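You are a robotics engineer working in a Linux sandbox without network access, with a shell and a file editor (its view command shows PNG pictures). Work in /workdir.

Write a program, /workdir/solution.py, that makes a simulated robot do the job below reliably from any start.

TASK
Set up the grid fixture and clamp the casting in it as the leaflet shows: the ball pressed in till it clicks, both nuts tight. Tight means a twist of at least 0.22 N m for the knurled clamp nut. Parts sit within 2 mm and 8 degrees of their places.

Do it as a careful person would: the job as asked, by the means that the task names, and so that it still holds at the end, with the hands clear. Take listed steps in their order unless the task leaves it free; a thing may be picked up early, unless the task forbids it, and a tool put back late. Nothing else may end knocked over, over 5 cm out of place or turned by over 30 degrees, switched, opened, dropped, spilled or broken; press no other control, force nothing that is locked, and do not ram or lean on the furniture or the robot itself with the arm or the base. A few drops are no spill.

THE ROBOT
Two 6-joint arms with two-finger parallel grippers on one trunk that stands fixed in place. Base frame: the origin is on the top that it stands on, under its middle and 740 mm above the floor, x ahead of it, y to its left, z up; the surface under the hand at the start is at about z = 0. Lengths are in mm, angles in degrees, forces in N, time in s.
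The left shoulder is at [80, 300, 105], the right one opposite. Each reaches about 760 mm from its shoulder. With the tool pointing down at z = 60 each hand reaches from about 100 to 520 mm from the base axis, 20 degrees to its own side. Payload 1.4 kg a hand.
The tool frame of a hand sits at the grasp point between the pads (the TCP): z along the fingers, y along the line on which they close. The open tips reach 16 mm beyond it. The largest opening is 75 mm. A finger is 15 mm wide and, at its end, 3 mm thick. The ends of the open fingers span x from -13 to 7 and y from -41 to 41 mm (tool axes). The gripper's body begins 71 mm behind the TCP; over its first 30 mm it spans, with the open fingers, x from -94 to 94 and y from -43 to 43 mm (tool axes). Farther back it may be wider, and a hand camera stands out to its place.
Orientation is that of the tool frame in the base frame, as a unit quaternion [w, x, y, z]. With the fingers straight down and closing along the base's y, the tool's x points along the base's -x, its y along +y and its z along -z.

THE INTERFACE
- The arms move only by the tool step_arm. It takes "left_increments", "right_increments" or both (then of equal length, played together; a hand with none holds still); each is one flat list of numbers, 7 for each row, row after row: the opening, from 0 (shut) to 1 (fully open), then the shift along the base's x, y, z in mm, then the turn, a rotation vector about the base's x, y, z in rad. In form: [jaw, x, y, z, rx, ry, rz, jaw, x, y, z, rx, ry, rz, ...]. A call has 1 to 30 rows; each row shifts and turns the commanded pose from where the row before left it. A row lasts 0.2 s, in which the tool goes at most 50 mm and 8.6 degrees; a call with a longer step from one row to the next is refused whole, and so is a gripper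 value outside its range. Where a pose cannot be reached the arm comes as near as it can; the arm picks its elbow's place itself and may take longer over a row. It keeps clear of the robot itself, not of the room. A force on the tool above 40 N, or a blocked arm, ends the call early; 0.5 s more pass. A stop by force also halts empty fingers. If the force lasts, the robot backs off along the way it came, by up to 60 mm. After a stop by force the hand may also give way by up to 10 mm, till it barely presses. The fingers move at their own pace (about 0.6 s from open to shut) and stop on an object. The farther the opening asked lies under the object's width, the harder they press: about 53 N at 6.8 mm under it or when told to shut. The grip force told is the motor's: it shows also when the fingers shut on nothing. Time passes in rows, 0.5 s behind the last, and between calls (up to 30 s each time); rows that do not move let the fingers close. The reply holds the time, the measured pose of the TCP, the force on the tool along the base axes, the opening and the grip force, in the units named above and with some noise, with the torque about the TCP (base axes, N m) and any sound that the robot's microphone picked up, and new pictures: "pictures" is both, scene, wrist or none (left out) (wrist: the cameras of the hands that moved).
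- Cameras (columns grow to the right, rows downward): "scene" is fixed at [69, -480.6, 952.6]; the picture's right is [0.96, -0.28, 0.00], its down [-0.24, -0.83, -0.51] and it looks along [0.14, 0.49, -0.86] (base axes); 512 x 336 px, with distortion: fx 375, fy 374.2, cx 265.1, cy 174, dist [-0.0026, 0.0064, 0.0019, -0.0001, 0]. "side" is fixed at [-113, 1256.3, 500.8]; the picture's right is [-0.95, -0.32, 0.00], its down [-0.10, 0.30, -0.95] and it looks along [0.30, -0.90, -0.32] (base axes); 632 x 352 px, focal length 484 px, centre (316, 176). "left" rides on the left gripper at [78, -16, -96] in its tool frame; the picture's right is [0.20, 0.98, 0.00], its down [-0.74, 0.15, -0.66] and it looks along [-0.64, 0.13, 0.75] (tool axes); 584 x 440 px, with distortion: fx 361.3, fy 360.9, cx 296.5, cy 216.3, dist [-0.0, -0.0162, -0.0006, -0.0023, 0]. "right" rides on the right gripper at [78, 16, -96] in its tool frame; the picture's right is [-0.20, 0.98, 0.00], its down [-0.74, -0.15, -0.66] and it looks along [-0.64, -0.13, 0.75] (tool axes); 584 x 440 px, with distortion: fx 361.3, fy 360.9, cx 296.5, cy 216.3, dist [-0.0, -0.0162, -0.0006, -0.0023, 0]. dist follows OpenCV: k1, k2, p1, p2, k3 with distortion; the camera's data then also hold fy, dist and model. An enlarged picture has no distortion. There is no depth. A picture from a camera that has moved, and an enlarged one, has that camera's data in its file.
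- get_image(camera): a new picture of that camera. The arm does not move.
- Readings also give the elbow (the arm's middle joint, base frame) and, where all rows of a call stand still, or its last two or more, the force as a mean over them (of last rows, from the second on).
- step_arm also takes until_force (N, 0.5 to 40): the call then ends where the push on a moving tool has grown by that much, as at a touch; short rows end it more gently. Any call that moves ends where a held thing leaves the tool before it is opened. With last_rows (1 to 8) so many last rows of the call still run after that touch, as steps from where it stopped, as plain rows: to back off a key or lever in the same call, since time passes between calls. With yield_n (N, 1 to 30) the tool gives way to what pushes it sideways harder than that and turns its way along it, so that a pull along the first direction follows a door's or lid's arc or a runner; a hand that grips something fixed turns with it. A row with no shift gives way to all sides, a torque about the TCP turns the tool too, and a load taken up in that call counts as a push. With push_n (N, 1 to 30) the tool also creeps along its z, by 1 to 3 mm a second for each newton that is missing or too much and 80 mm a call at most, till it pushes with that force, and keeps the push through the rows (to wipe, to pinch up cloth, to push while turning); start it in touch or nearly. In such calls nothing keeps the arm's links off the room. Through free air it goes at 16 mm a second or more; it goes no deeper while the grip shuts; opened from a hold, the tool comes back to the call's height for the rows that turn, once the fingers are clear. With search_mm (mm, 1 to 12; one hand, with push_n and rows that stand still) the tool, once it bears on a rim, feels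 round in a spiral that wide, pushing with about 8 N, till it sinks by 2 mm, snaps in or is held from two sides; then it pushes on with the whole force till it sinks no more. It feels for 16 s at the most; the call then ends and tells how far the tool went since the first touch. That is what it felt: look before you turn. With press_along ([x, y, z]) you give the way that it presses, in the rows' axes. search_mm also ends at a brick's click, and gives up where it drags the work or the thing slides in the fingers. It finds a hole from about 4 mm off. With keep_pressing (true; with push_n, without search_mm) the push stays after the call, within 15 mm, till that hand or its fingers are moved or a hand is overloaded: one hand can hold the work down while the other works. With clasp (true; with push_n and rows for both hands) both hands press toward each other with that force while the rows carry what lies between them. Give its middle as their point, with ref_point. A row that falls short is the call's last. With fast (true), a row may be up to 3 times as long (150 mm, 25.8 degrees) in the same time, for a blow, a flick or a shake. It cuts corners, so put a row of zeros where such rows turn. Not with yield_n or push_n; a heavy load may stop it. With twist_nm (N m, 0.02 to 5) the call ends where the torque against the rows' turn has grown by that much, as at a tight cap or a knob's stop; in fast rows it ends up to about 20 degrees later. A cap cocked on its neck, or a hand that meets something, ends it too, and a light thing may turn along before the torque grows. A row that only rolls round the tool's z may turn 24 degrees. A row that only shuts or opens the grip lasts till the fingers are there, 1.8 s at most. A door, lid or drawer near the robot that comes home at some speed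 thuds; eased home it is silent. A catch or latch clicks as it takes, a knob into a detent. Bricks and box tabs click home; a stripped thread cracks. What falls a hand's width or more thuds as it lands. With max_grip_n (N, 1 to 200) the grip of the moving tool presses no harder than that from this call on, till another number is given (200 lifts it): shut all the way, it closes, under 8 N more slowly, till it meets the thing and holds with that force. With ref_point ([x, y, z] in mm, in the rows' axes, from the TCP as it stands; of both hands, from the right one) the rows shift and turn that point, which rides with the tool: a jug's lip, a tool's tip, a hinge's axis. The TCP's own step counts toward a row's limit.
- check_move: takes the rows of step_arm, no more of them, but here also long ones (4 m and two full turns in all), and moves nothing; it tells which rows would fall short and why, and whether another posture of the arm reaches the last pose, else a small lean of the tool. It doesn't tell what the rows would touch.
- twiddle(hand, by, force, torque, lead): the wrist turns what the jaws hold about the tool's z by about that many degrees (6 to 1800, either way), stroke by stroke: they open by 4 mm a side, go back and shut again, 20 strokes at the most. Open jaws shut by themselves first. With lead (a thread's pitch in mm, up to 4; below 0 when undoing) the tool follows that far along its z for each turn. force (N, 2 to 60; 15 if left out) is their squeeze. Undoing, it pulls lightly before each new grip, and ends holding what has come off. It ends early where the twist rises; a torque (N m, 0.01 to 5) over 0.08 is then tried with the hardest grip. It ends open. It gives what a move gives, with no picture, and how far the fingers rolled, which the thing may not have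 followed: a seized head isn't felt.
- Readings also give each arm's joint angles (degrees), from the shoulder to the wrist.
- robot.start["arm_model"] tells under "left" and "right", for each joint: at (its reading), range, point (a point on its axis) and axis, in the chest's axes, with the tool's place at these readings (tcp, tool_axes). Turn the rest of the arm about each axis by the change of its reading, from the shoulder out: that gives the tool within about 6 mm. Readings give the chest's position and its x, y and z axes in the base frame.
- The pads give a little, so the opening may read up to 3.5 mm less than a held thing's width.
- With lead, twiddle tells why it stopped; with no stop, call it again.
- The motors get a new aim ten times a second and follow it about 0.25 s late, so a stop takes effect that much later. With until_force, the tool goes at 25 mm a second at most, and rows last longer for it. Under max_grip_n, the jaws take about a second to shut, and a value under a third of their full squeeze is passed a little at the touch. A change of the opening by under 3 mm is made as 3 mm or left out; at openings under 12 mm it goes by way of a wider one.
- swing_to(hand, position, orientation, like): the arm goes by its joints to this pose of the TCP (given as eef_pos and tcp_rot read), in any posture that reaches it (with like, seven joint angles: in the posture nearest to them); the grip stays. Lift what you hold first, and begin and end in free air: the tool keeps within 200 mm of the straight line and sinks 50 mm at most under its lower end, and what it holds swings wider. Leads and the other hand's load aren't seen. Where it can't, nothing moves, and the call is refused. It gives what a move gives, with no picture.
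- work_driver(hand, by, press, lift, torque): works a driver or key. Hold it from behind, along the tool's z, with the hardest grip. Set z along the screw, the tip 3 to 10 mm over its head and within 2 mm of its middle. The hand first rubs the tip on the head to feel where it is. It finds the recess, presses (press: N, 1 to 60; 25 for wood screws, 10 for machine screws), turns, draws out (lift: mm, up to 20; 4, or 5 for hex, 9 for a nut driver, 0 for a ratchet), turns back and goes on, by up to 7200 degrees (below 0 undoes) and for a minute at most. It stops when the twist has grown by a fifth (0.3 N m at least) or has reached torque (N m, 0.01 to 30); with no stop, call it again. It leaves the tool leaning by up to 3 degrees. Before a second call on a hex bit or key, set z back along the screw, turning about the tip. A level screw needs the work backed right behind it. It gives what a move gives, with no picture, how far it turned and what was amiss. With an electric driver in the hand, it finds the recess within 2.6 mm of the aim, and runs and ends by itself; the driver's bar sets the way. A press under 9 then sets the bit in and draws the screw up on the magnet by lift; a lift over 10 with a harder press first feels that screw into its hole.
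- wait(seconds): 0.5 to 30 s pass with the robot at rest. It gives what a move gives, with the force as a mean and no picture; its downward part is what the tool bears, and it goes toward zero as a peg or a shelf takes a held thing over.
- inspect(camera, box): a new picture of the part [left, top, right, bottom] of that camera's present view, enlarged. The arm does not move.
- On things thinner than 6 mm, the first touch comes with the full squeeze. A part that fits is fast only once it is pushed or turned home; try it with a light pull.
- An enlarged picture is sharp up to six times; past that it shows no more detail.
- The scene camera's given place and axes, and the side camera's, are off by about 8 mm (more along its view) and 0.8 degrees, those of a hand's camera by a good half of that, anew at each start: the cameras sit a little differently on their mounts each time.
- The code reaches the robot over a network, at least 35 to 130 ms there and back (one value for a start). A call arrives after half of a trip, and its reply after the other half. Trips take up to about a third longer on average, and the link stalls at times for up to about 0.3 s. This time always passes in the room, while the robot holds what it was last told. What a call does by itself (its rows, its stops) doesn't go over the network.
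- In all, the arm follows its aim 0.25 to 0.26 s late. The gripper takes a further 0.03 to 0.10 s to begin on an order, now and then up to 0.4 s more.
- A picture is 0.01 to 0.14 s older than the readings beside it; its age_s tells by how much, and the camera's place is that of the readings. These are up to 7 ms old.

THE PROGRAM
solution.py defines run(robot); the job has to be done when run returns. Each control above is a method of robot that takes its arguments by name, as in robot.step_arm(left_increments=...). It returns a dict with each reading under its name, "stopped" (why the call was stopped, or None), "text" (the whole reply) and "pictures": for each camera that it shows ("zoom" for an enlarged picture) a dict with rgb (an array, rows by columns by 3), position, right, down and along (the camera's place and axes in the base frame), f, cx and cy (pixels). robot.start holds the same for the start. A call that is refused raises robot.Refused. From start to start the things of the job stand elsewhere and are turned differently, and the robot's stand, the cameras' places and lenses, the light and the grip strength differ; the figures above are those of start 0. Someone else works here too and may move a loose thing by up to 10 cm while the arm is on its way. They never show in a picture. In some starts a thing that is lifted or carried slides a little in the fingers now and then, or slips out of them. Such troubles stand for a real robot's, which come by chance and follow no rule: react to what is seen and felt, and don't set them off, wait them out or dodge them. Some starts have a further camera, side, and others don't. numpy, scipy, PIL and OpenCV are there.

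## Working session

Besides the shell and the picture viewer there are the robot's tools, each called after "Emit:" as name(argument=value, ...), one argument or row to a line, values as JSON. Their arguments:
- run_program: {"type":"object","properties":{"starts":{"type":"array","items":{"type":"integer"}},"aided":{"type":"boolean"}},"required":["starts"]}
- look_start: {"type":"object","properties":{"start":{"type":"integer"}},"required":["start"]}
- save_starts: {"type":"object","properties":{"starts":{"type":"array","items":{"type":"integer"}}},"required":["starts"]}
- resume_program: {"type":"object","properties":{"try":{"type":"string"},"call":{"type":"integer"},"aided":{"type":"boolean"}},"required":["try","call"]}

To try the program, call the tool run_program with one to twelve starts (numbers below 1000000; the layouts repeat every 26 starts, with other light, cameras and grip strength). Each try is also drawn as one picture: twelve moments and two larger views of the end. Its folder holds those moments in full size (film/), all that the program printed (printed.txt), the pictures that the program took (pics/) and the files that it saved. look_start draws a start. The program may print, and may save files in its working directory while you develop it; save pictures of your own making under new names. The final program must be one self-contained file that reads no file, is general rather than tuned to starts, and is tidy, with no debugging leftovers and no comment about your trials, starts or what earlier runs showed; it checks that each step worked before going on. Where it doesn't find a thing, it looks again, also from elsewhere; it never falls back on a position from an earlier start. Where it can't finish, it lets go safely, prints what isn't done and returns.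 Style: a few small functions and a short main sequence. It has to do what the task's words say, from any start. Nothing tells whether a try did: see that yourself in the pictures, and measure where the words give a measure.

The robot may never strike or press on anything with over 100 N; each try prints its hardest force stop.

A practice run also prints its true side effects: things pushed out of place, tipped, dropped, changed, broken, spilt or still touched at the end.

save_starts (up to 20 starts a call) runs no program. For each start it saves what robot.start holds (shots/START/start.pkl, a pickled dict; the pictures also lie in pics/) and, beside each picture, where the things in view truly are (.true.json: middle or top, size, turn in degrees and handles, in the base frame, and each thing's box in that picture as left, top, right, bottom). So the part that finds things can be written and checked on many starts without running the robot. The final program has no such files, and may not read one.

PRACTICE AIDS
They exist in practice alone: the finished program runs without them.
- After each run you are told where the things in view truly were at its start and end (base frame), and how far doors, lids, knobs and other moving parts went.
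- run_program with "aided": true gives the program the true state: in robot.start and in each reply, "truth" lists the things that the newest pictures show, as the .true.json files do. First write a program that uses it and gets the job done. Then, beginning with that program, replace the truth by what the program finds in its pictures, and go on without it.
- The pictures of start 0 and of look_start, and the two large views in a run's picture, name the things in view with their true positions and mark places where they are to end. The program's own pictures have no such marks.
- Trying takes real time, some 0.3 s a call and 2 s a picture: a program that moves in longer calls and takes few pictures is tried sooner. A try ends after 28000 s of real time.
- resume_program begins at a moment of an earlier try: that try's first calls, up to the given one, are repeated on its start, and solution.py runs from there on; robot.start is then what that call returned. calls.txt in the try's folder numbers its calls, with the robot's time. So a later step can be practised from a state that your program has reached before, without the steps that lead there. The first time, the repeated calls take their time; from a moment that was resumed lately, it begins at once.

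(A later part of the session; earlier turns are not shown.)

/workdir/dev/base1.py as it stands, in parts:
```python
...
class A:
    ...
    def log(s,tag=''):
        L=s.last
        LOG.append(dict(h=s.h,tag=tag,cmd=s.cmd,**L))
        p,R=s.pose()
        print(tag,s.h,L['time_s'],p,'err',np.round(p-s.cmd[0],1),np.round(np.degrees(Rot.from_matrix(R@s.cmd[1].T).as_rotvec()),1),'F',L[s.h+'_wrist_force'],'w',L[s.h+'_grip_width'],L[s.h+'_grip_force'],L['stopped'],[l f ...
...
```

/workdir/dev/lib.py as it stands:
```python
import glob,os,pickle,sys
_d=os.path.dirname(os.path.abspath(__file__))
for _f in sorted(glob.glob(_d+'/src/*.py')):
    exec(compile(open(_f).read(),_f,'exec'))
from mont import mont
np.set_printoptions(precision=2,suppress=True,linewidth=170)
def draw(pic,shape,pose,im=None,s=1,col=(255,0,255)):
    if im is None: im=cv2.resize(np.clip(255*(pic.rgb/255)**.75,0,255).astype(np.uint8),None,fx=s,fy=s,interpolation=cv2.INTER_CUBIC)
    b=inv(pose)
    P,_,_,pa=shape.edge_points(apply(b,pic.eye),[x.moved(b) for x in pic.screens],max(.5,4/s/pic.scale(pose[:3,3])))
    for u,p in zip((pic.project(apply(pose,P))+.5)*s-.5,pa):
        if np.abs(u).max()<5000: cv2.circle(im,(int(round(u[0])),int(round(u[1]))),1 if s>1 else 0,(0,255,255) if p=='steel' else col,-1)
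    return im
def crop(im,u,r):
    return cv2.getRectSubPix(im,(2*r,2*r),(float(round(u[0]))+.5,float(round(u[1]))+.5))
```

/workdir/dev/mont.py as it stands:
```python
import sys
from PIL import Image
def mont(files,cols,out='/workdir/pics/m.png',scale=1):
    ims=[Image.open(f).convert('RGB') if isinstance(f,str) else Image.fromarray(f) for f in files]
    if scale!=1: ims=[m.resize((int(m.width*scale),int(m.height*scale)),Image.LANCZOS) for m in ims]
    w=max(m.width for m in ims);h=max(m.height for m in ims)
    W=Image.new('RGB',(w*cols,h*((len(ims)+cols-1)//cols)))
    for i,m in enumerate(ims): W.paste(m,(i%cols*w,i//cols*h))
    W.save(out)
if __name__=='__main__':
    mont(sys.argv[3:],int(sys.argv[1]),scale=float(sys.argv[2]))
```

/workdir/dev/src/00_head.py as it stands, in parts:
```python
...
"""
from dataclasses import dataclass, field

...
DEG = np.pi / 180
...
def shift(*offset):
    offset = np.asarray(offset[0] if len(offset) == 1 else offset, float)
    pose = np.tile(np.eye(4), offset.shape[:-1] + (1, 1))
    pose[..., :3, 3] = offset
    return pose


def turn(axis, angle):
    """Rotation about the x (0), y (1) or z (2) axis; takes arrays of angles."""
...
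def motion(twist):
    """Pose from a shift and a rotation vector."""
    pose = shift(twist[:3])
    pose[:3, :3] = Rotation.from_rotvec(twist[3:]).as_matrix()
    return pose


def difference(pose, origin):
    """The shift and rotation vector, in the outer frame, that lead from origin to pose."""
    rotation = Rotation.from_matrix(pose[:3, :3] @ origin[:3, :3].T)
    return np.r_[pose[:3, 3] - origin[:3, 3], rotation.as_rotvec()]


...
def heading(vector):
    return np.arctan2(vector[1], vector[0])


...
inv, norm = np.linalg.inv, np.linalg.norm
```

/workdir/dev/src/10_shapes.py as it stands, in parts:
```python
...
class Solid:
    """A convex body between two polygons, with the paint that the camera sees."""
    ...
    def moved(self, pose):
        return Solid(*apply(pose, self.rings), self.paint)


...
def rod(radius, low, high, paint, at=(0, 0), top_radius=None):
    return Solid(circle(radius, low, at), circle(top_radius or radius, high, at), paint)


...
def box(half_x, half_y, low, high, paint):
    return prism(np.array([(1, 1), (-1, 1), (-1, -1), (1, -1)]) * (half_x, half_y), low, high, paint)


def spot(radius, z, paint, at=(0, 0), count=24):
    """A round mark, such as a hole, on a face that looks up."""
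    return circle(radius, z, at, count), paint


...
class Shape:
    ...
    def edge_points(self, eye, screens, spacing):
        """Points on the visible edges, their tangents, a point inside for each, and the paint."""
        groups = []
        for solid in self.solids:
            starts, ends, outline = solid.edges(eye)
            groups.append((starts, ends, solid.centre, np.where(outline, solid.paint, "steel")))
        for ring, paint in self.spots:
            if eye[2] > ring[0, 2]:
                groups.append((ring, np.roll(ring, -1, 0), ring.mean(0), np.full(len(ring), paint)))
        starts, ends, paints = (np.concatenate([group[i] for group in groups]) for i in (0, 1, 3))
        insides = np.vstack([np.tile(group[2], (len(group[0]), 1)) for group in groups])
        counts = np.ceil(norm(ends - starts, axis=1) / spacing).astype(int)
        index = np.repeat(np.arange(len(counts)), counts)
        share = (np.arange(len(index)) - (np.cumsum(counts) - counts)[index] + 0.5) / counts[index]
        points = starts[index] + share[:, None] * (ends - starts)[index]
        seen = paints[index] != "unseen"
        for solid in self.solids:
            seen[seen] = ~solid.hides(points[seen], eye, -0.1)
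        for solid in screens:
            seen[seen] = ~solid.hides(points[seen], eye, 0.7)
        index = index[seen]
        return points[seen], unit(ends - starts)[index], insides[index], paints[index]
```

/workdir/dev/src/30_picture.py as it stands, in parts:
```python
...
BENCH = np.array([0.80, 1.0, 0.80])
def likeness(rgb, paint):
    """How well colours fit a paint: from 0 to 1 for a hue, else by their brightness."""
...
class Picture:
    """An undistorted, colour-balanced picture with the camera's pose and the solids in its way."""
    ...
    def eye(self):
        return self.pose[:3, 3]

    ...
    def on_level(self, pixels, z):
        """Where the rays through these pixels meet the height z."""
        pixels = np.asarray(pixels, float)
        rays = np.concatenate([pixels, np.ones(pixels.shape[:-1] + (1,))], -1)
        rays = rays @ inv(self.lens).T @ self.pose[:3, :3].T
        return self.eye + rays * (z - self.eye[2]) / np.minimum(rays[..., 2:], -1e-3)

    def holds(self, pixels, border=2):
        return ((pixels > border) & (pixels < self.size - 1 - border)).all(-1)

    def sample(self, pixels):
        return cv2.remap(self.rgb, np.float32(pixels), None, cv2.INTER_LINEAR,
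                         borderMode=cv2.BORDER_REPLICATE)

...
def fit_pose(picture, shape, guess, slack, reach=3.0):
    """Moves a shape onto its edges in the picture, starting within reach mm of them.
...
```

View /workdir/pics/m.png

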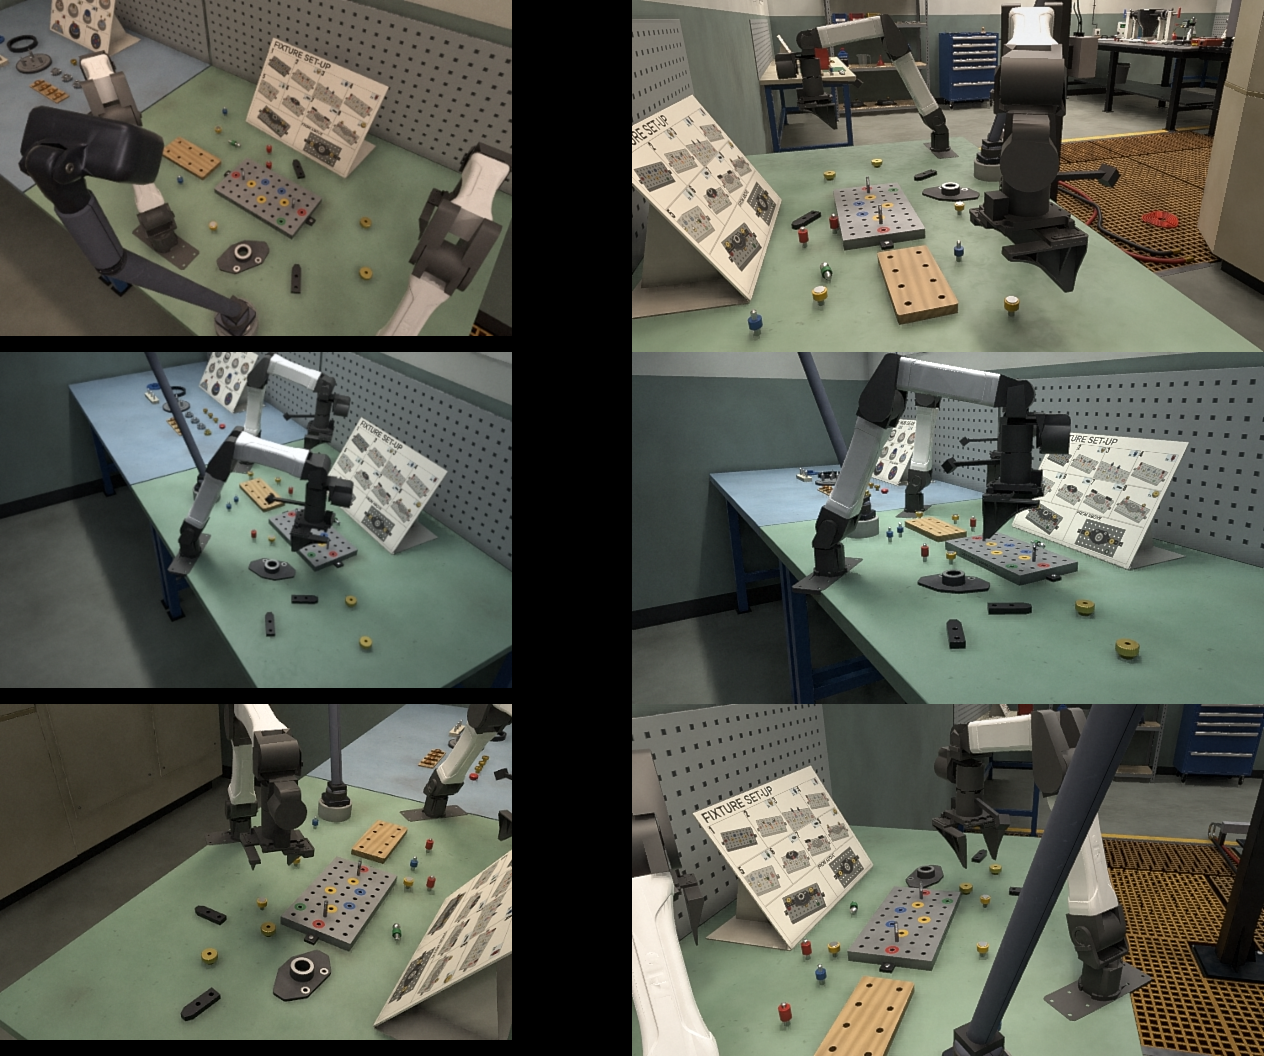

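```bash
cd /workdir/dev; cat > src/20_parts.py <<'E'
# ---------------------------------------------------------------- the things

PITCH, TOP, SHANK = 30.0, 20.0, 12.0
RINGS = {"yellow": [(-2, 0), (0, -1), (2, 0)], "blue": [(-1, 1), (1, 1)],
         "red": [(-4, 0), (4, 0)], "green": [(3, -2)]}
STUDS, STUD_TOP = [(-3, 0), (3, 0)], 55.0
HOLES = np.array([(i, j) for i in range(-4, 5) for j in range(-2, 3) if (i, j) not in STUDS])
PLATE = Shape([box(135, 75, -TOP, 0, "unseen")]
              + [rod(4, 0, STUD_TOP, "unseen", PITCH * np.array(at)) for at in STUDS],
              [spot(5.1, 0, "dark", at, 16) for at in PITCH * HOLES])


def fingers(width):
    """The two fingers in the tool frame."""
    solids = []
    for side in (1, -1):
        rings = [[(x, side * (width / 2 + y), z) for x, y in
                  ((front, inner), (front, outer), (back, outer), (back, inner))]
                 for z, back, front, inner, outer in
                 ((16, -6, 6.5, 0, 3), (-9, -28, 7, 0.7, 7.5), (-50, -64, 7.5, 2, 22))]
        solids += [Solid(rings[0], rings[1], "dark"), Solid(rings[1], rings[2], "dark")]
    return solids


E
sed -i 's/np.where(outline, solid.paint, "steel")/np.where(outline | (solid.paint == "unseen"), solid.paint, "steel")/' src/10_shapes.py
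cat > src/40_kin.py <<'E'
# ---------------------------------------------------------------- kinematics

LIMITS = DEG * np.array([[-145, -88, 2, -88, -88, -118], [145, 118, 175, 88, 88, 118]])
DOWN = turn(1, np.pi)
# An arm's errors: its base (5), joint zeros, joint play, joint sag and camera mount (6 each).
ERROR_SIZES = np.r_[[3] * 3, [1.2 * DEG] * 2, DEG * np.array([2, 1.5, 1.5, 3, 2, 3]),
                    [0.12 * DEG] * 6, [0.4 * DEG] * 6, [4] * 3, [0.5 * DEG] * 3]


def shoulder(side):
    return np.array([60, 300 * side, 105.0])


def links(side, q):
    """The frames of the elbow, the wrist and the tool."""
    elbow = shift(shoulder(side)) @ turn(2, q[..., 0]) @ shift(20, 0, 0)
    elbow = elbow @ turn(1, q[..., 1]) @ shift(0, 0, 264)
    wrist = elbow @ turn(1, q[..., 2]) @ shift(-60, 0, 245) @ turn(1, q[..., 3]) @ shift(0, 0, 74)
    return elbow, wrist, wrist @ turn(0, q[..., 4]) @ turn(2, q[..., 5]) @ shift(44, 0, 166.3)


def joints_for(side, tool):
    """The joint angles that give a tool pose; NaN beyond the arm's length."""
    x, y, z = np.moveaxis((tool @ [-44, 0, -166.3, 1])[..., :3] - shoulder(side), -1, 0)
    yaw = np.arctan2(y, x)
    local = turn(2, -yaw) @ tool
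    pitch = np.arctan2(local[..., 0, 2], local[..., 2, 2]) % (2 * np.pi)
    out, up = np.hypot(x, y) - 20 - 74 * np.sin(pitch), z - 74 * np.cos(pitch)
    forearm = np.hypot(60, 245)
    cosine = (out ** 2 + up ** 2 - 264 ** 2 - forearm ** 2) / (2 * 264 * forearm)
    bend = np.arccos(np.where(np.abs(cosine) < 0.99, cosine, np.nan))
    lift = np.arctan2(out, up) - np.arctan2(forearm * np.sin(bend), 264 + forearm * cosine)
    bend = bend + np.arctan2(60, 245)
    return np.stack([yaw, lift, bend, pitch - lift - bend, np.arcsin(np.clip(-local[..., 1, 2], -1, 1)),
                     np.arctan2(local[..., 1, 0], local[..., 1, 1])], -1)


def joint_room(q):
    """How far the joints are from their nearest limit."""
    return np.nan_to_num(np.minimum(q - LIMITS[0], LIMITS[1] - q).min(-1), nan=-1.0)


def nominal_mount(side):
    mount = shift(78.2, -16.3 * side, -96.4)
    mount[:3, :3] = Rotation.from_matrix([[0.2032 * side, -0.7386, -0.6428],
                                          [0.9791, 0.1534 * side, 0.1333 * side],
                                          [0, -0.6565, 0.7544]]).as_matrix()
    return mount


def true_base(side, errors):
    tilt = turn(0, errors[..., 3]) @ turn(1, errors[..., 4])
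    return shift(shoulder(side) + errors[..., :3]) @ tilt @ shift(-shoulder(side))


def joint_errors(errors, q, lead=0.0):
    """True less read joint angles; lead tells which way each motor was last driven."""
    slopes = np.sin(np.cumsum(q[..., 1:4], -1) - [0, 0.24, 0])
    none = np.zeros(q.shape[:-1])
    load = np.stack([none, 0.7 * (slopes[..., 0] + slopes[..., 1]), slopes[..., 1], slopes[..., 2],
                     np.sin(q[..., 4]), none], -1)
    return errors[..., 5:11] + errors[..., 11:17] * lead + errors[..., 17:23] * load


def true_tool(side, errors, q, lead=0.0):
    return true_base(side, errors) @ links(side, q + joint_errors(errors, q, lead))[2]


def true_mount(side, errors):
    tilt = turn(0, errors[..., 26]) @ turn(1, errors[..., 27]) @ turn(2, errors[..., 28])
    return nominal_mount(side) @ shift(errors[..., 23:26]) @ tilt


def small_twists(poses):
    """Shift and rotation vector of poses that lie near the identity."""
    spin = (poses - np.swapaxes(poses, -1, -2))[..., [2, 0, 1], [1, 2, 0]] / 2
    return np.concatenate([poses[..., :3, 3], spin], -1)


def in_camera(picture, fit, noise):
    """A fit as the camera's pose in the thing's frame, with a matrix that whitens its error."""
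    back = picture.pose[:3, :3].T
    lever = np.cross(np.eye(3), picture.eye - fit.pose[:3, 3]).T
    rates = np.block([[back, back @ lever], [0 * back, back]])
    spread = rates @ inv(fit.weight + np.diag([1e-3] * 3 + [1] * 3)) @ rates.T
    return inv(fit.pose) @ picture.pose, np.linalg.cholesky(inv(spread + np.diag(noise) ** 2)).T


class Calibration:
    """Both arms' errors and the plate's place, fitted to views of the plate and of the fingers."""

    NOISE = np.array([0.35] * 3 + [0.08 * DEG] * 3)

    def __init__(self):
        self.values, self.plate_known = np.zeros(2 * len(ERROR_SIZES) + 3), False
        self.sizes = np.r_[ERROR_SIZES, ERROR_SIZES, 100, 100, 1]
        self.priors, self.views, self.mounts = self.values.copy(), {1: [], -1: []}, {}

    def errors(self, side, values=None):
        values = self.values if values is None else values
        return values[..., :len(ERROR_SIZES)] if side > 0 else values[..., len(ERROR_SIZES):-3]

    def plate(self, values=None):
        values = self.values if values is None else values
        return shift(values[..., -3:] * [1, 1, 0] + TOP * Z) @ turn(2, values[..., -1])

    def add_view(self, side, picture, fit):
        if not self.plate_known:
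            self.values[-3:] = self.priors[-3:] = *fit.pose[:2, 3], heading(fit.pose[:, 0])
            self.plate_known = True
        self.views[side].append((*picture.joints, *in_camera(picture, fit, self.NOISE)))

    def pin_plate(self):
        """Keeps the plate where it is now reckoned, so that places found so far stay valid."""
        self.priors[-3:], self.sizes[-3:] = self.values[-3:], (0.01, 0.01, 1e-4)

    def misfits(self, values):
        """Whitened errors, six to an observation, for each row of values."""
        rows, values = [], values[:, None]
        for side in (1, -1):
            errors = self.errors(side, values)
            mount = true_mount(side, errors)
            if side in self.mounts:
                seen, whiten = self.mounts[side]
                rows.append(small_twists(inv(seen) @ mount) @ whiten.T)
            if self.views[side]:
                q, lead, seen, whiten = map(np.array, zip(*self.views[side]))
                off = inv(self.plate(values) @ seen) @ true_tool(side, errors, q, lead) @ mount
                rows.append((whiten @ small_twists(off)[..., None])[..., 0])
        return np.concatenate(rows, 1)

    def solve(self, rounds=2):
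        steps = np.diag(self.sizes * 1e-3)
        for done in range(rounds):
            misfits = self.misfits(self.values + np.vstack([0 * steps[0], steps]))
            sizes = norm(misfits[0], axis=1, keepdims=True)
            misfits = (misfits / np.hypot(1, sizes / max(5, 2 * np.median(sizes)))).reshape(len(misfits), -1)
            rates = (misfits[1:] - misfits[0]) / 1e-3
            pull = rates @ misfits[0] + (self.values - self.priors) / self.sizes
            self.values = self.values - self.sizes * np.linalg.solve(rates @ rates.T + np.eye(len(rates)), pull)


E
cat > src/50_plate.py <<'E'
# ---------------------------------------------------------------- finding the plate

def dark_holes(picture):
    """The middles of dark ellipses in the picture, and the colour of the ring round each."""
    value = picture.rgb.max(2)
    around = cv2.morphologyEx(value, cv2.MORPH_CLOSE, np.ones((41, 41), np.uint8))
    middles, rings = [], []
    for outline in cv2.findContours(np.uint8(value < 0.62 * around), cv2.RETR_LIST, cv2.CHAIN_APPROX_NONE)[0]:
        if len(outline) < 10 or not picture.holds(outline, 1).all():
            continue
        middle, (short, long), _ = cv2.fitEllipse(outline)
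        if short > max(2, 0.3 * long) and abs(cv2.contourArea(outline) / (np.pi / 4 * short * long) - 1) < 0.08:
            colours = picture.sample(middle + 2.1 * (outline - np.array(middle)))
            fits = [paint for paint in RINGS if likeness(colours, paint).mean() > 0.4]
            middles.append(middle)
            rings.append(fits[0] if fits else "")
    return np.array(middles).reshape(-1, 2), np.array(rings, str)


def grow_grid(flat, rings, cells, seed):
    """Spreads a guess of the holes' grid cells out from a seed; gives the matches."""
    paints = np.array([next((p for p in RINGS if tuple(hole) in RINGS[p]), "") for hole in HOLES])
    for radius, limit in ((1.6, 0.3), (2.5, 0.3), (4, 0.25), (9, 0.2), (9, 0.1)):
        gaps = norm(cells[:, None] - HOLES, axis=2)
        nearest = gaps.argmin(1)
        good = (gaps.min(1) < limit) & (norm(cells - seed, axis=1) < radius) & (paints[nearest] == rings)
        if good.sum() < 4 + radius // 2:
            return np.zeros(len(flat), bool), None
        if radius < 3:
            basis = np.c_[flat, np.ones(len(flat))]
            cells = basis @ np.linalg.lstsq(basis[good], HOLES[nearest[good]], rcond=None)[0]
        elif (mapping := cv2.findHomography(flat[good], np.float64(HOLES[nearest[good]]))[0]) is not None:
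            cells = cv2.perspectiveTransform(flat[None], mapping)[0]
    return good, HOLES[nearest]


def spot_plate(picture):
    """The plate's pose from its holes and coloured rings alone, or None."""
    pixels, rings = dark_holes(picture)
    flat = picture.on_level(pixels, TOP)[:, :2]
    places = flat @ [1, 1j]
    best, match = 0, None
    for i in np.flatnonzero(rings != ""):
        steps = [step for step in places - places[i] if 0.7 < abs(step) / PITCH < 1.25]
        for step, seed, quarter in itertools.product(steps[:2], RINGS[rings[i]], (1, 1j, -1, -1j)):
            cells = (places - places[i]) / step * quarter + complex(*seed)
            good, holes = grow_grid(flat, rings, np.c_[cells.real, cells.imag], seed)
            if good.sum() > max(best, 13) and (rings[good] != "").sum() >= 4:
                best, match = good.sum(), (PITCH * np.c_[holes[good], np.zeros(good.sum())], pixels[good])
    if match is None:
        return None
    _, rotation, position = cv2.solvePnP(*match, picture.lens, None, flags=cv2.SOLVEPNP_IPPE)
    pose = picture.pose @ motion(np.r_[position.ravel(), rotation.ravel()])
    return pose if pose[2, 2] > 0.95 else None


E
sed -i 's/^from dataclasses/import itertools\nfrom dataclasses/' src/00_head.py
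sed -i 's/^BENCH = .*/BENCH = np.array([0.87, 1.0, 0.89])/' src/30_picture.py
cat > off.py <<'E'
from lib import *
import time
def qpose(L,h):
    T=shift(L[h+'_eef_pos']);w,x,y,z=L[h+'_tcp_rot'];T[:3,:3]=Rotation.from_quat([x,y,z,w]).as_matrix();return T
GAIN=BENCH/[.88,1,.82]
def mkpic(L,cal,name=None):
    h=L['h'];side=1 if h=='left' else -1
    q=joints_for(side,qpose(L,h));C=shift(L['cmd'][0]);C[:3,:3]=L['cmd'][1]
    lead=np.clip((joints_for(side,C)-q)/(.3*DEG),-1,1)
    e=cal.errors(side);tool=true_tool(side,e,q,lead)
    p=Picture(list(L['pictures'].values())[0],tool@true_mount(side,e),GAIN,[f.moved(tool) for f in fingers(L[h+'_grip_width'])])
    p.joints=(q,lead);p.tool=tool;p.side=side
    return p
E
cat > t5.py <<'E'
from off import *
cal=Calibration()
LOGS=[L for L in pickle.load(open('../runs/005_start0/log.pkl','rb')) if L['tag']=='cal']
ims=[]
for L in [LOGS[3],LOGS[30]]:
    p=mkpic(L,cal);p.screens=();S=Shape(fingers(75))
    f=fit_pose(p,S,p.tool,[5]*3+[.5*DEG]*3,reach=10)
    print('fingers',f.support,f.count,difference(f.pose,p.tool)*[1,1,1,57,57,57])
    ims.append(draw(p,S,f.pose,s=2)[200:800,100:1000])
    cal.mounts[p.side]=in_camera(p,f,np.array([.2]*3+[.3*DEG]*3))
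mont(ims,2)
cal.solve(3)
for i,L in enumerate(LOGS):
    p=mkpic(L,cal);t=time.time();g=spot_plate(p);t1=time.time()
    if g is None: print('none');continue
    f=fit_pose(p,PLATE,g,[5]*3+[2*DEG]*3,reach=1.5);t2=time.time()
    cal.add_view(p.side,p,f);d=difference(f.pose,cal.plate())*[1,1,1,57,57,57];cal.solve()
    if i%26<8 or i%26>22: print(i,round(f.support,2),f.count,d,np.round([t1-t,t2-t1,time.time()-t2],2))
print(cal.values[-3:]);print((cal.values/cal.sizes)[:-3].reshape(2,-1));print(norm(cal.misfits(cal.values[None])[0],axis=1))
pickle.dump(cal.values,open('cal0.pkl','wb'))
E
python3 t5.py
```

```text
fingers 0.42725585086097884 223 [ 1.35 -1.96 -2.99  0.56 -0.45 -0.2 ]
fingers 0.17112750793748188 93 [-1.49  2.96 -1.6   0.17 -0.18  0.05]
0 1.0 463 [ 0.    0.   -4.08 -0.13  1.09 -0.  ] [0.1  0.03 0.  ]
none
none
3 1.0 398 [-3.29  2.34  1.13  0.1   0.51 -0.18] [0.1  0.03 0.  ]
4 1.0 514 [ 0.25 -0.2   1.22 -0.38  0.47 -0.4 ] [0.12 0.03 0.  ]
5 1.0 454 [-0.95 -0.05 -0.6   0.09  0.11 -0.07] [0.1  0.03 0.  ]
6 1.0 514 [ 0.1  -0.12  0.49 -0.13 -0.02 -0.04] [0.13 0.03 0.  ]
7 1.0 440 [ 0.41  0.5  -0.04  0.23 -0.13  0.07] [0.12 0.03 0.  ]
none
none
23 1.0 468 [ 0.23  0.03  0.45 -0.02 -0.09  0.1 ] [0.1  0.03 0.01]
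24 1.0 567 [-0.14 -0.59  0.21 -0.11 -0.04  0.06] [0.09 0.04 0.01]
25 1.0 525 [-0.59 -0.12 -0.51  0.06  0.13  0.04] [0.11 0.03 0.01]
26 1.0 540 [-10.41  -5.06  -2.42  -1.58   1.29   5.05] [0.11 0.03 0.01]
27 1.0 583 [-2.77  2.1   3.45 -0.53  0.24 -0.18] [0.13 0.04 0.01]
28 1.0 497 [ 1.72 -1.51  0.45 -0.01 -0.07 -0.28] [0.1  0.03 0.01]
29 1.0 420 [-0.03 -1.02  0.1  -0.08 -0.04 -0.01] [0.08 0.03 0.01]
30 1.0 453 [-0.12 -0.7  -0.05  0.09 -0.08 -0.04] [0.09 0.03 0.01]
none
32 1.0 479 [ 0.86 -1.85 -0.95 -0.06 -0.27 -0.12] [0.08 0.03 0.01]
33 1.0 590 [-1.63  0.48 -0.58  0.06 -0.22  0.1 ] [0.12 0.03 0.01]
none
49 1.0 605 [ 0.34 -0.17 -0.26  0.01  0.12 -0.13] [0.13 0.03 0.01]
50 1.0 520 [ 0.51  0.22  0.38 -0.09 -0.06 -0.06] [0.11 0.03 0.01]
51 1.0 459 [ 1.12 -1.05 -0.1  -0.2  -0.09 -0.13] [0.11 0.03 0.01]
[361.12  70.82  -1.56]
[[ 0.11  0.77 -0.84  0.16 -1.25  0.6   0.84 -0.39 -0.32  0.55  0.18 -1.51 -0.27 -0.13 -0.21 -0.29 -0.2   0.    0.51 -0.1   1.91 -1.1   0.    0.4   0.77 -0.56 -0.72
   0.4   0.5 ]
 [-0.12 -0.77 -0.42 -0.22 -0.43  0.2   0.27 -0.13 -1.3  -0.31  1.51 -1.44 -0.21 -0.26 -0.29 -0.7  -0.2   0.    0.29  0.03  0.07  0.    0.   -0.06  0.13  0.44  0.92
  -0.32  0.06]]
[ 3.82  1.06  0.88  0.89  1.01  1.14  0.97  1.46  1.34  0.9   1.68  1.53  1.47  2.69  1.06  0.85  1.25  1.26  1.85  1.26  1.55  1.02  1.25 20.81  1.26  1.14  1.68  2.73
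  1.35  1.97  0.8   1.79  2.21  0.79  2.47  1.22  1.45  1.39  1.05  2.68  2.81  1.81  1.13  1.84  1.9   1.43  1.16  2.51]
```

View /workdir/pics/m.png

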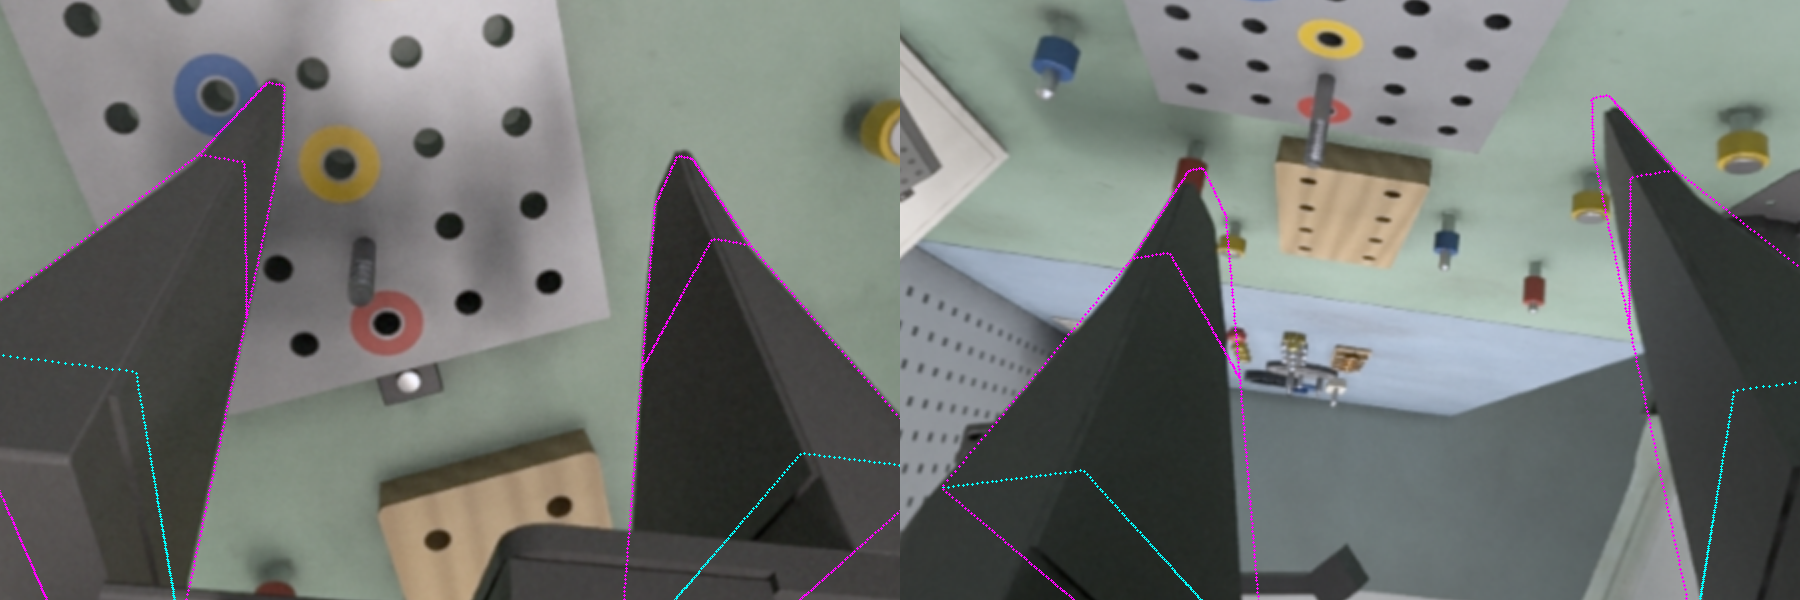

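```bash
cd /workdir; ls; ls dev dev/src runs; wc -l dev/src/*.py dev/*.py; cat dev/src/00_head.py dev/src/10_shapes.py dev/src/20_parts.py
```

```text
dev
lay.py
pics
runs
shots
solution.py
start0
dev:
base0.py
base1.py
cal0.pkl
fit0.py
fit1.py
fit2.py
kin0.py
kin1.py
lib.py
mont.py
off.py
pnp0.py
src
t1.py
t2.py
t3.py
t4.py
t5.py

dev/src:
00_head.py
10_shapes.py
20_parts.py
30_picture.py
40_kin.py
50_plate.py

runs:
002_start0
003_start6
004_start0
005_start0
006_start0
007_start0
008_start0
   77 dev/src/00_head.py
   89 dev/src/10_shapes.py
   24 dev/src/20_parts.py
  124 dev/src/30_picture.py
  142 dev/src/40_kin.py
   56 dev/src/50_plate.py
   27 dev/base0.py
   71 dev/base1.py
   53 dev/fit0.py
   13 dev/fit1.py
   38 dev/fit2.py
   31 dev/kin0.py
   42 dev/kin1.py
   15 dev/lib.py
   11 dev/mont.py
   13 dev/off.py
   79 dev/pnp0.py
   28 dev/t1.py
   22 dev/t2.py
   20 dev/t3.py
   12 dev/t4.py
   20 dev/t5.py
 1007 total
"""Sets up the grid fixture and clamps the casting in it, in the leaflet's order.

The plate's hole grid calibrates both arms. Every part is measured in the hand
camera before it is gripped, again in the fingers, and once more in its place.
Poses are 4 x 4 matrices, lengths mm and angles radians; the table is z = 0.
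"""
import itertools
from dataclasses import dataclass, field

import cv2
import numpy as np
from scipy.spatial.transform import Rotation

DEG = np.pi / 180
X, Y, Z = np.eye(3)


class Trouble(Exception):
    """A step did not work."""


# ---------------------------------------------------------------- geometry

def shift(*offset):
    offset = np.asarray(offset[0] if len(offset) == 1 else offset, float)
    pose = np.tile(np.eye(4), offset.shape[:-1] + (1, 1))
    pose[..., :3, 3] = offset
    return pose


def turn(axis, angle):
    """Rotation about the x (0), y (1) or z (2) axis; takes arrays of angles."""
    pose = np.tile(np.eye(4), np.shape(angle) + (1, 1))
    i, j = (axis + 1) % 3, (axis + 2) % 3
    pose[..., i, i] = pose[..., j, j] = np.cos(angle)
    pose[..., j, i] = np.sin(angle)
    pose[..., i, j] = -np.sin(angle)
    return pose


def motion(twist):
    """Pose from a shift and a rotation vector."""
    pose = shift(twist[:3])
    pose[:3, :3] = Rotation.from_rotvec(twist[3:]).as_matrix()
    return pose


def difference(pose, origin):
    """The shift and rotation vector, in the outer frame, that lead from origin to pose."""
    rotation = Rotation.from_matrix(pose[:3, :3] @ origin[:3, :3].T)
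    return np.r_[pose[:3, 3] - origin[:3, 3], rotation.as_rotvec()]


def nudged(pose, twist):
    """The inverse of difference."""
    return shift(pose[:3, 3]) @ motion(twist) @ shift(-pose[:3, 3]) @ pose


def apply(pose, points):
    return np.asarray(points, float) @ np.swapaxes(pose[..., :3, :3], -1, -2) + (
        pose[..., None, :3, 3] if pose.ndim > 2 else pose[:3, 3])


def unit(vector):
    return vector / (np.linalg.norm(vector, axis=-1, keepdims=True) + 1e-12)


def heading(vector):
    return np.arctan2(vector[1], vector[0])


def wrapped(angle):
    return (angle + np.pi) % (2 * np.pi) - np.pi


inv, norm = np.linalg.inv, np.linalg.norm

# ---------------------------------------------------------------- shapes

class Solid:
    """A convex body between two polygons, with the paint that the camera sees."""

    def __init__(self, low, high, paint):
        self.rings, self.paint = np.array([low, high], float), paint
        self.points = self.rings.reshape(-1, 3)
        self.centre = self.points.mean(0)
        low, high = self.rings
        sides = np.cross(np.roll(low + high, -1, 0) - low - high, high - low)
        caps = [np.cross(ring[1] - ring[0], ring[2] - ring[1]) for ring in self.rings]
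        anchors = np.vstack([low, low[:1], high[:1]])
        normals = unit(np.vstack([sides, *caps]))
        self.normals = normals * np.sign(((anchors - self.centre) * normals).sum(1))[:, None]
        self.offsets = (anchors * self.normals).sum(1)

    def edges(self, eye):
        """The ends of the edges that face the eye, and whether each is on the outline."""
        lit = self.normals @ eye > self.offsets
        sides, (low, high) = lit[:-2], self.rings
        starts = np.vstack([low, high, low])
        ends = np.vstack([np.roll(low, -1, 0), np.roll(high, -1, 0), high])
        outline = np.r_[sides != lit[-2], sides != lit[-1], sides != np.roll(sides, 1)]
        crease = np.r_[sides & lit[-2], sides & lit[-1], np.zeros(len(low), bool)]
        keep = outline | crease
        return starts[keep], ends[keep], outline[keep]

    def hides(self, points, eye, grow=0.0):
        rate = (eye - points) @ self.normals.T + 1e-12
        limit = (self.offsets + grow - points @ self.normals.T) / rate
        enter = np.where(rate < 0, limit, 0).max(1)
        return np.maximum(enter, 0) < np.where(rate > 0, limit, 1).min(1)

    def moved(self, pose):
        return Solid(*apply(pose, self.rings), self.paint)


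def circle(radius, z, at=(0, 0), count=36):
    angles = np.arange(count) * 2 * np.pi / count
    return np.c_[at[0] + radius * np.cos(angles), at[1] + radius * np.sin(angles), [z] * count]


def rod(radius, low, high, paint, at=(0, 0), top_radius=None):
    return Solid(circle(radius, low, at), circle(top_radius or radius, high, at), paint)


def prism(outline, low, high, paint):
    return Solid(*[np.c_[outline, [z] * len(outline)] for z in (low, high)], paint)


def box(half_x, half_y, low, high, paint):
    return prism(np.array([(1, 1), (-1, 1), (-1, -1), (1, -1)]) * (half_x, half_y), low, high, paint)


def spot(radius, z, paint, at=(0, 0), count=24):
    """A round mark, such as a hole, on a face that looks up."""
    return circle(radius, z, at, count), paint


@dataclass
class Shape:
    solids: list
    spots: list = field(default_factory=list)

    def edge_points(self, eye, screens, spacing):
        """Points on the visible edges, their tangents, a point inside for each, and the paint."""
        groups = []
        for solid in self.solids:
            starts, ends, outline = solid.edges(eye)
            groups.append((starts, ends, solid.centre, np.where(outline | (solid.paint == "unseen"), solid.paint, "steel")))
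        for ring, paint in self.spots:
            if eye[2] > ring[0, 2]:
                groups.append((ring, np.roll(ring, -1, 0), ring.mean(0), np.full(len(ring), paint)))
        starts, ends, paints = (np.concatenate([group[i] for group in groups]) for i in (0, 1, 3))
        insides = np.vstack([np.tile(group[2], (len(group[0]), 1)) for group in groups])
        counts = np.ceil(norm(ends - starts, axis=1) / spacing).astype(int)
        index = np.repeat(np.arange(len(counts)), counts)
        share = (np.arange(len(index)) - (np.cumsum(counts) - counts)[index] + 0.5) / counts[index]
        points = starts[index] + share[:, None] * (ends - starts)[index]
        seen = paints[index] != "unseen"
        for solid in self.solids:
            seen[seen] = ~solid.hides(points[seen], eye, -0.1)
        for solid in screens:
            seen[seen] = ~solid.hides(points[seen], eye, 0.7)
        index = index[seen]
        return points[seen], unit(ends - starts)[index], insides[index], paints[index]


# ---------------------------------------------------------------- the things

PITCH, TOP, SHANK = 30.0, 20.0, 12.0
RINGS = {"yellow": [(-2, 0), (0, -1), (2, 0)], "blue": [(-1, 1), (1, 1)],
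         "red": [(-4, 0), (4, 0)], "green": [(3, -2)]}
STUDS, STUD_TOP = [(-3, 0), (3, 0)], 55.0
HOLES = np.array([(i, j) for i in range(-4, 5) for j in range(-2, 3) if (i, j) not in STUDS])
PLATE = Shape([box(135, 75, -TOP, 0, "unseen")]
              + [rod(4, 0, STUD_TOP, "unseen", PITCH * np.array(at)) for at in STUDS],
              [spot(5.1, 0, "dark", at, 16) for at in PITCH * HOLES])


def fingers(width):
    """The two fingers in the tool frame."""
    solids = []
    for side in (1, -1):
        rings = [[(x, side * (width / 2 + y), z) for x, y in
                  ((front, inner), (front, outer), (back, outer), (back, inner))]
                 for z, back, front, inner, outer in
                 ((16, -6, 6.5, 0, 3), (-9, -28, 7, 0.7, 7.5), (-50, -64, 7.5, 2, 22))]
        solids += [Solid(rings[0], rings[1], "dark"), Solid(rings[1], rings[2], "dark")]
    return solids
```

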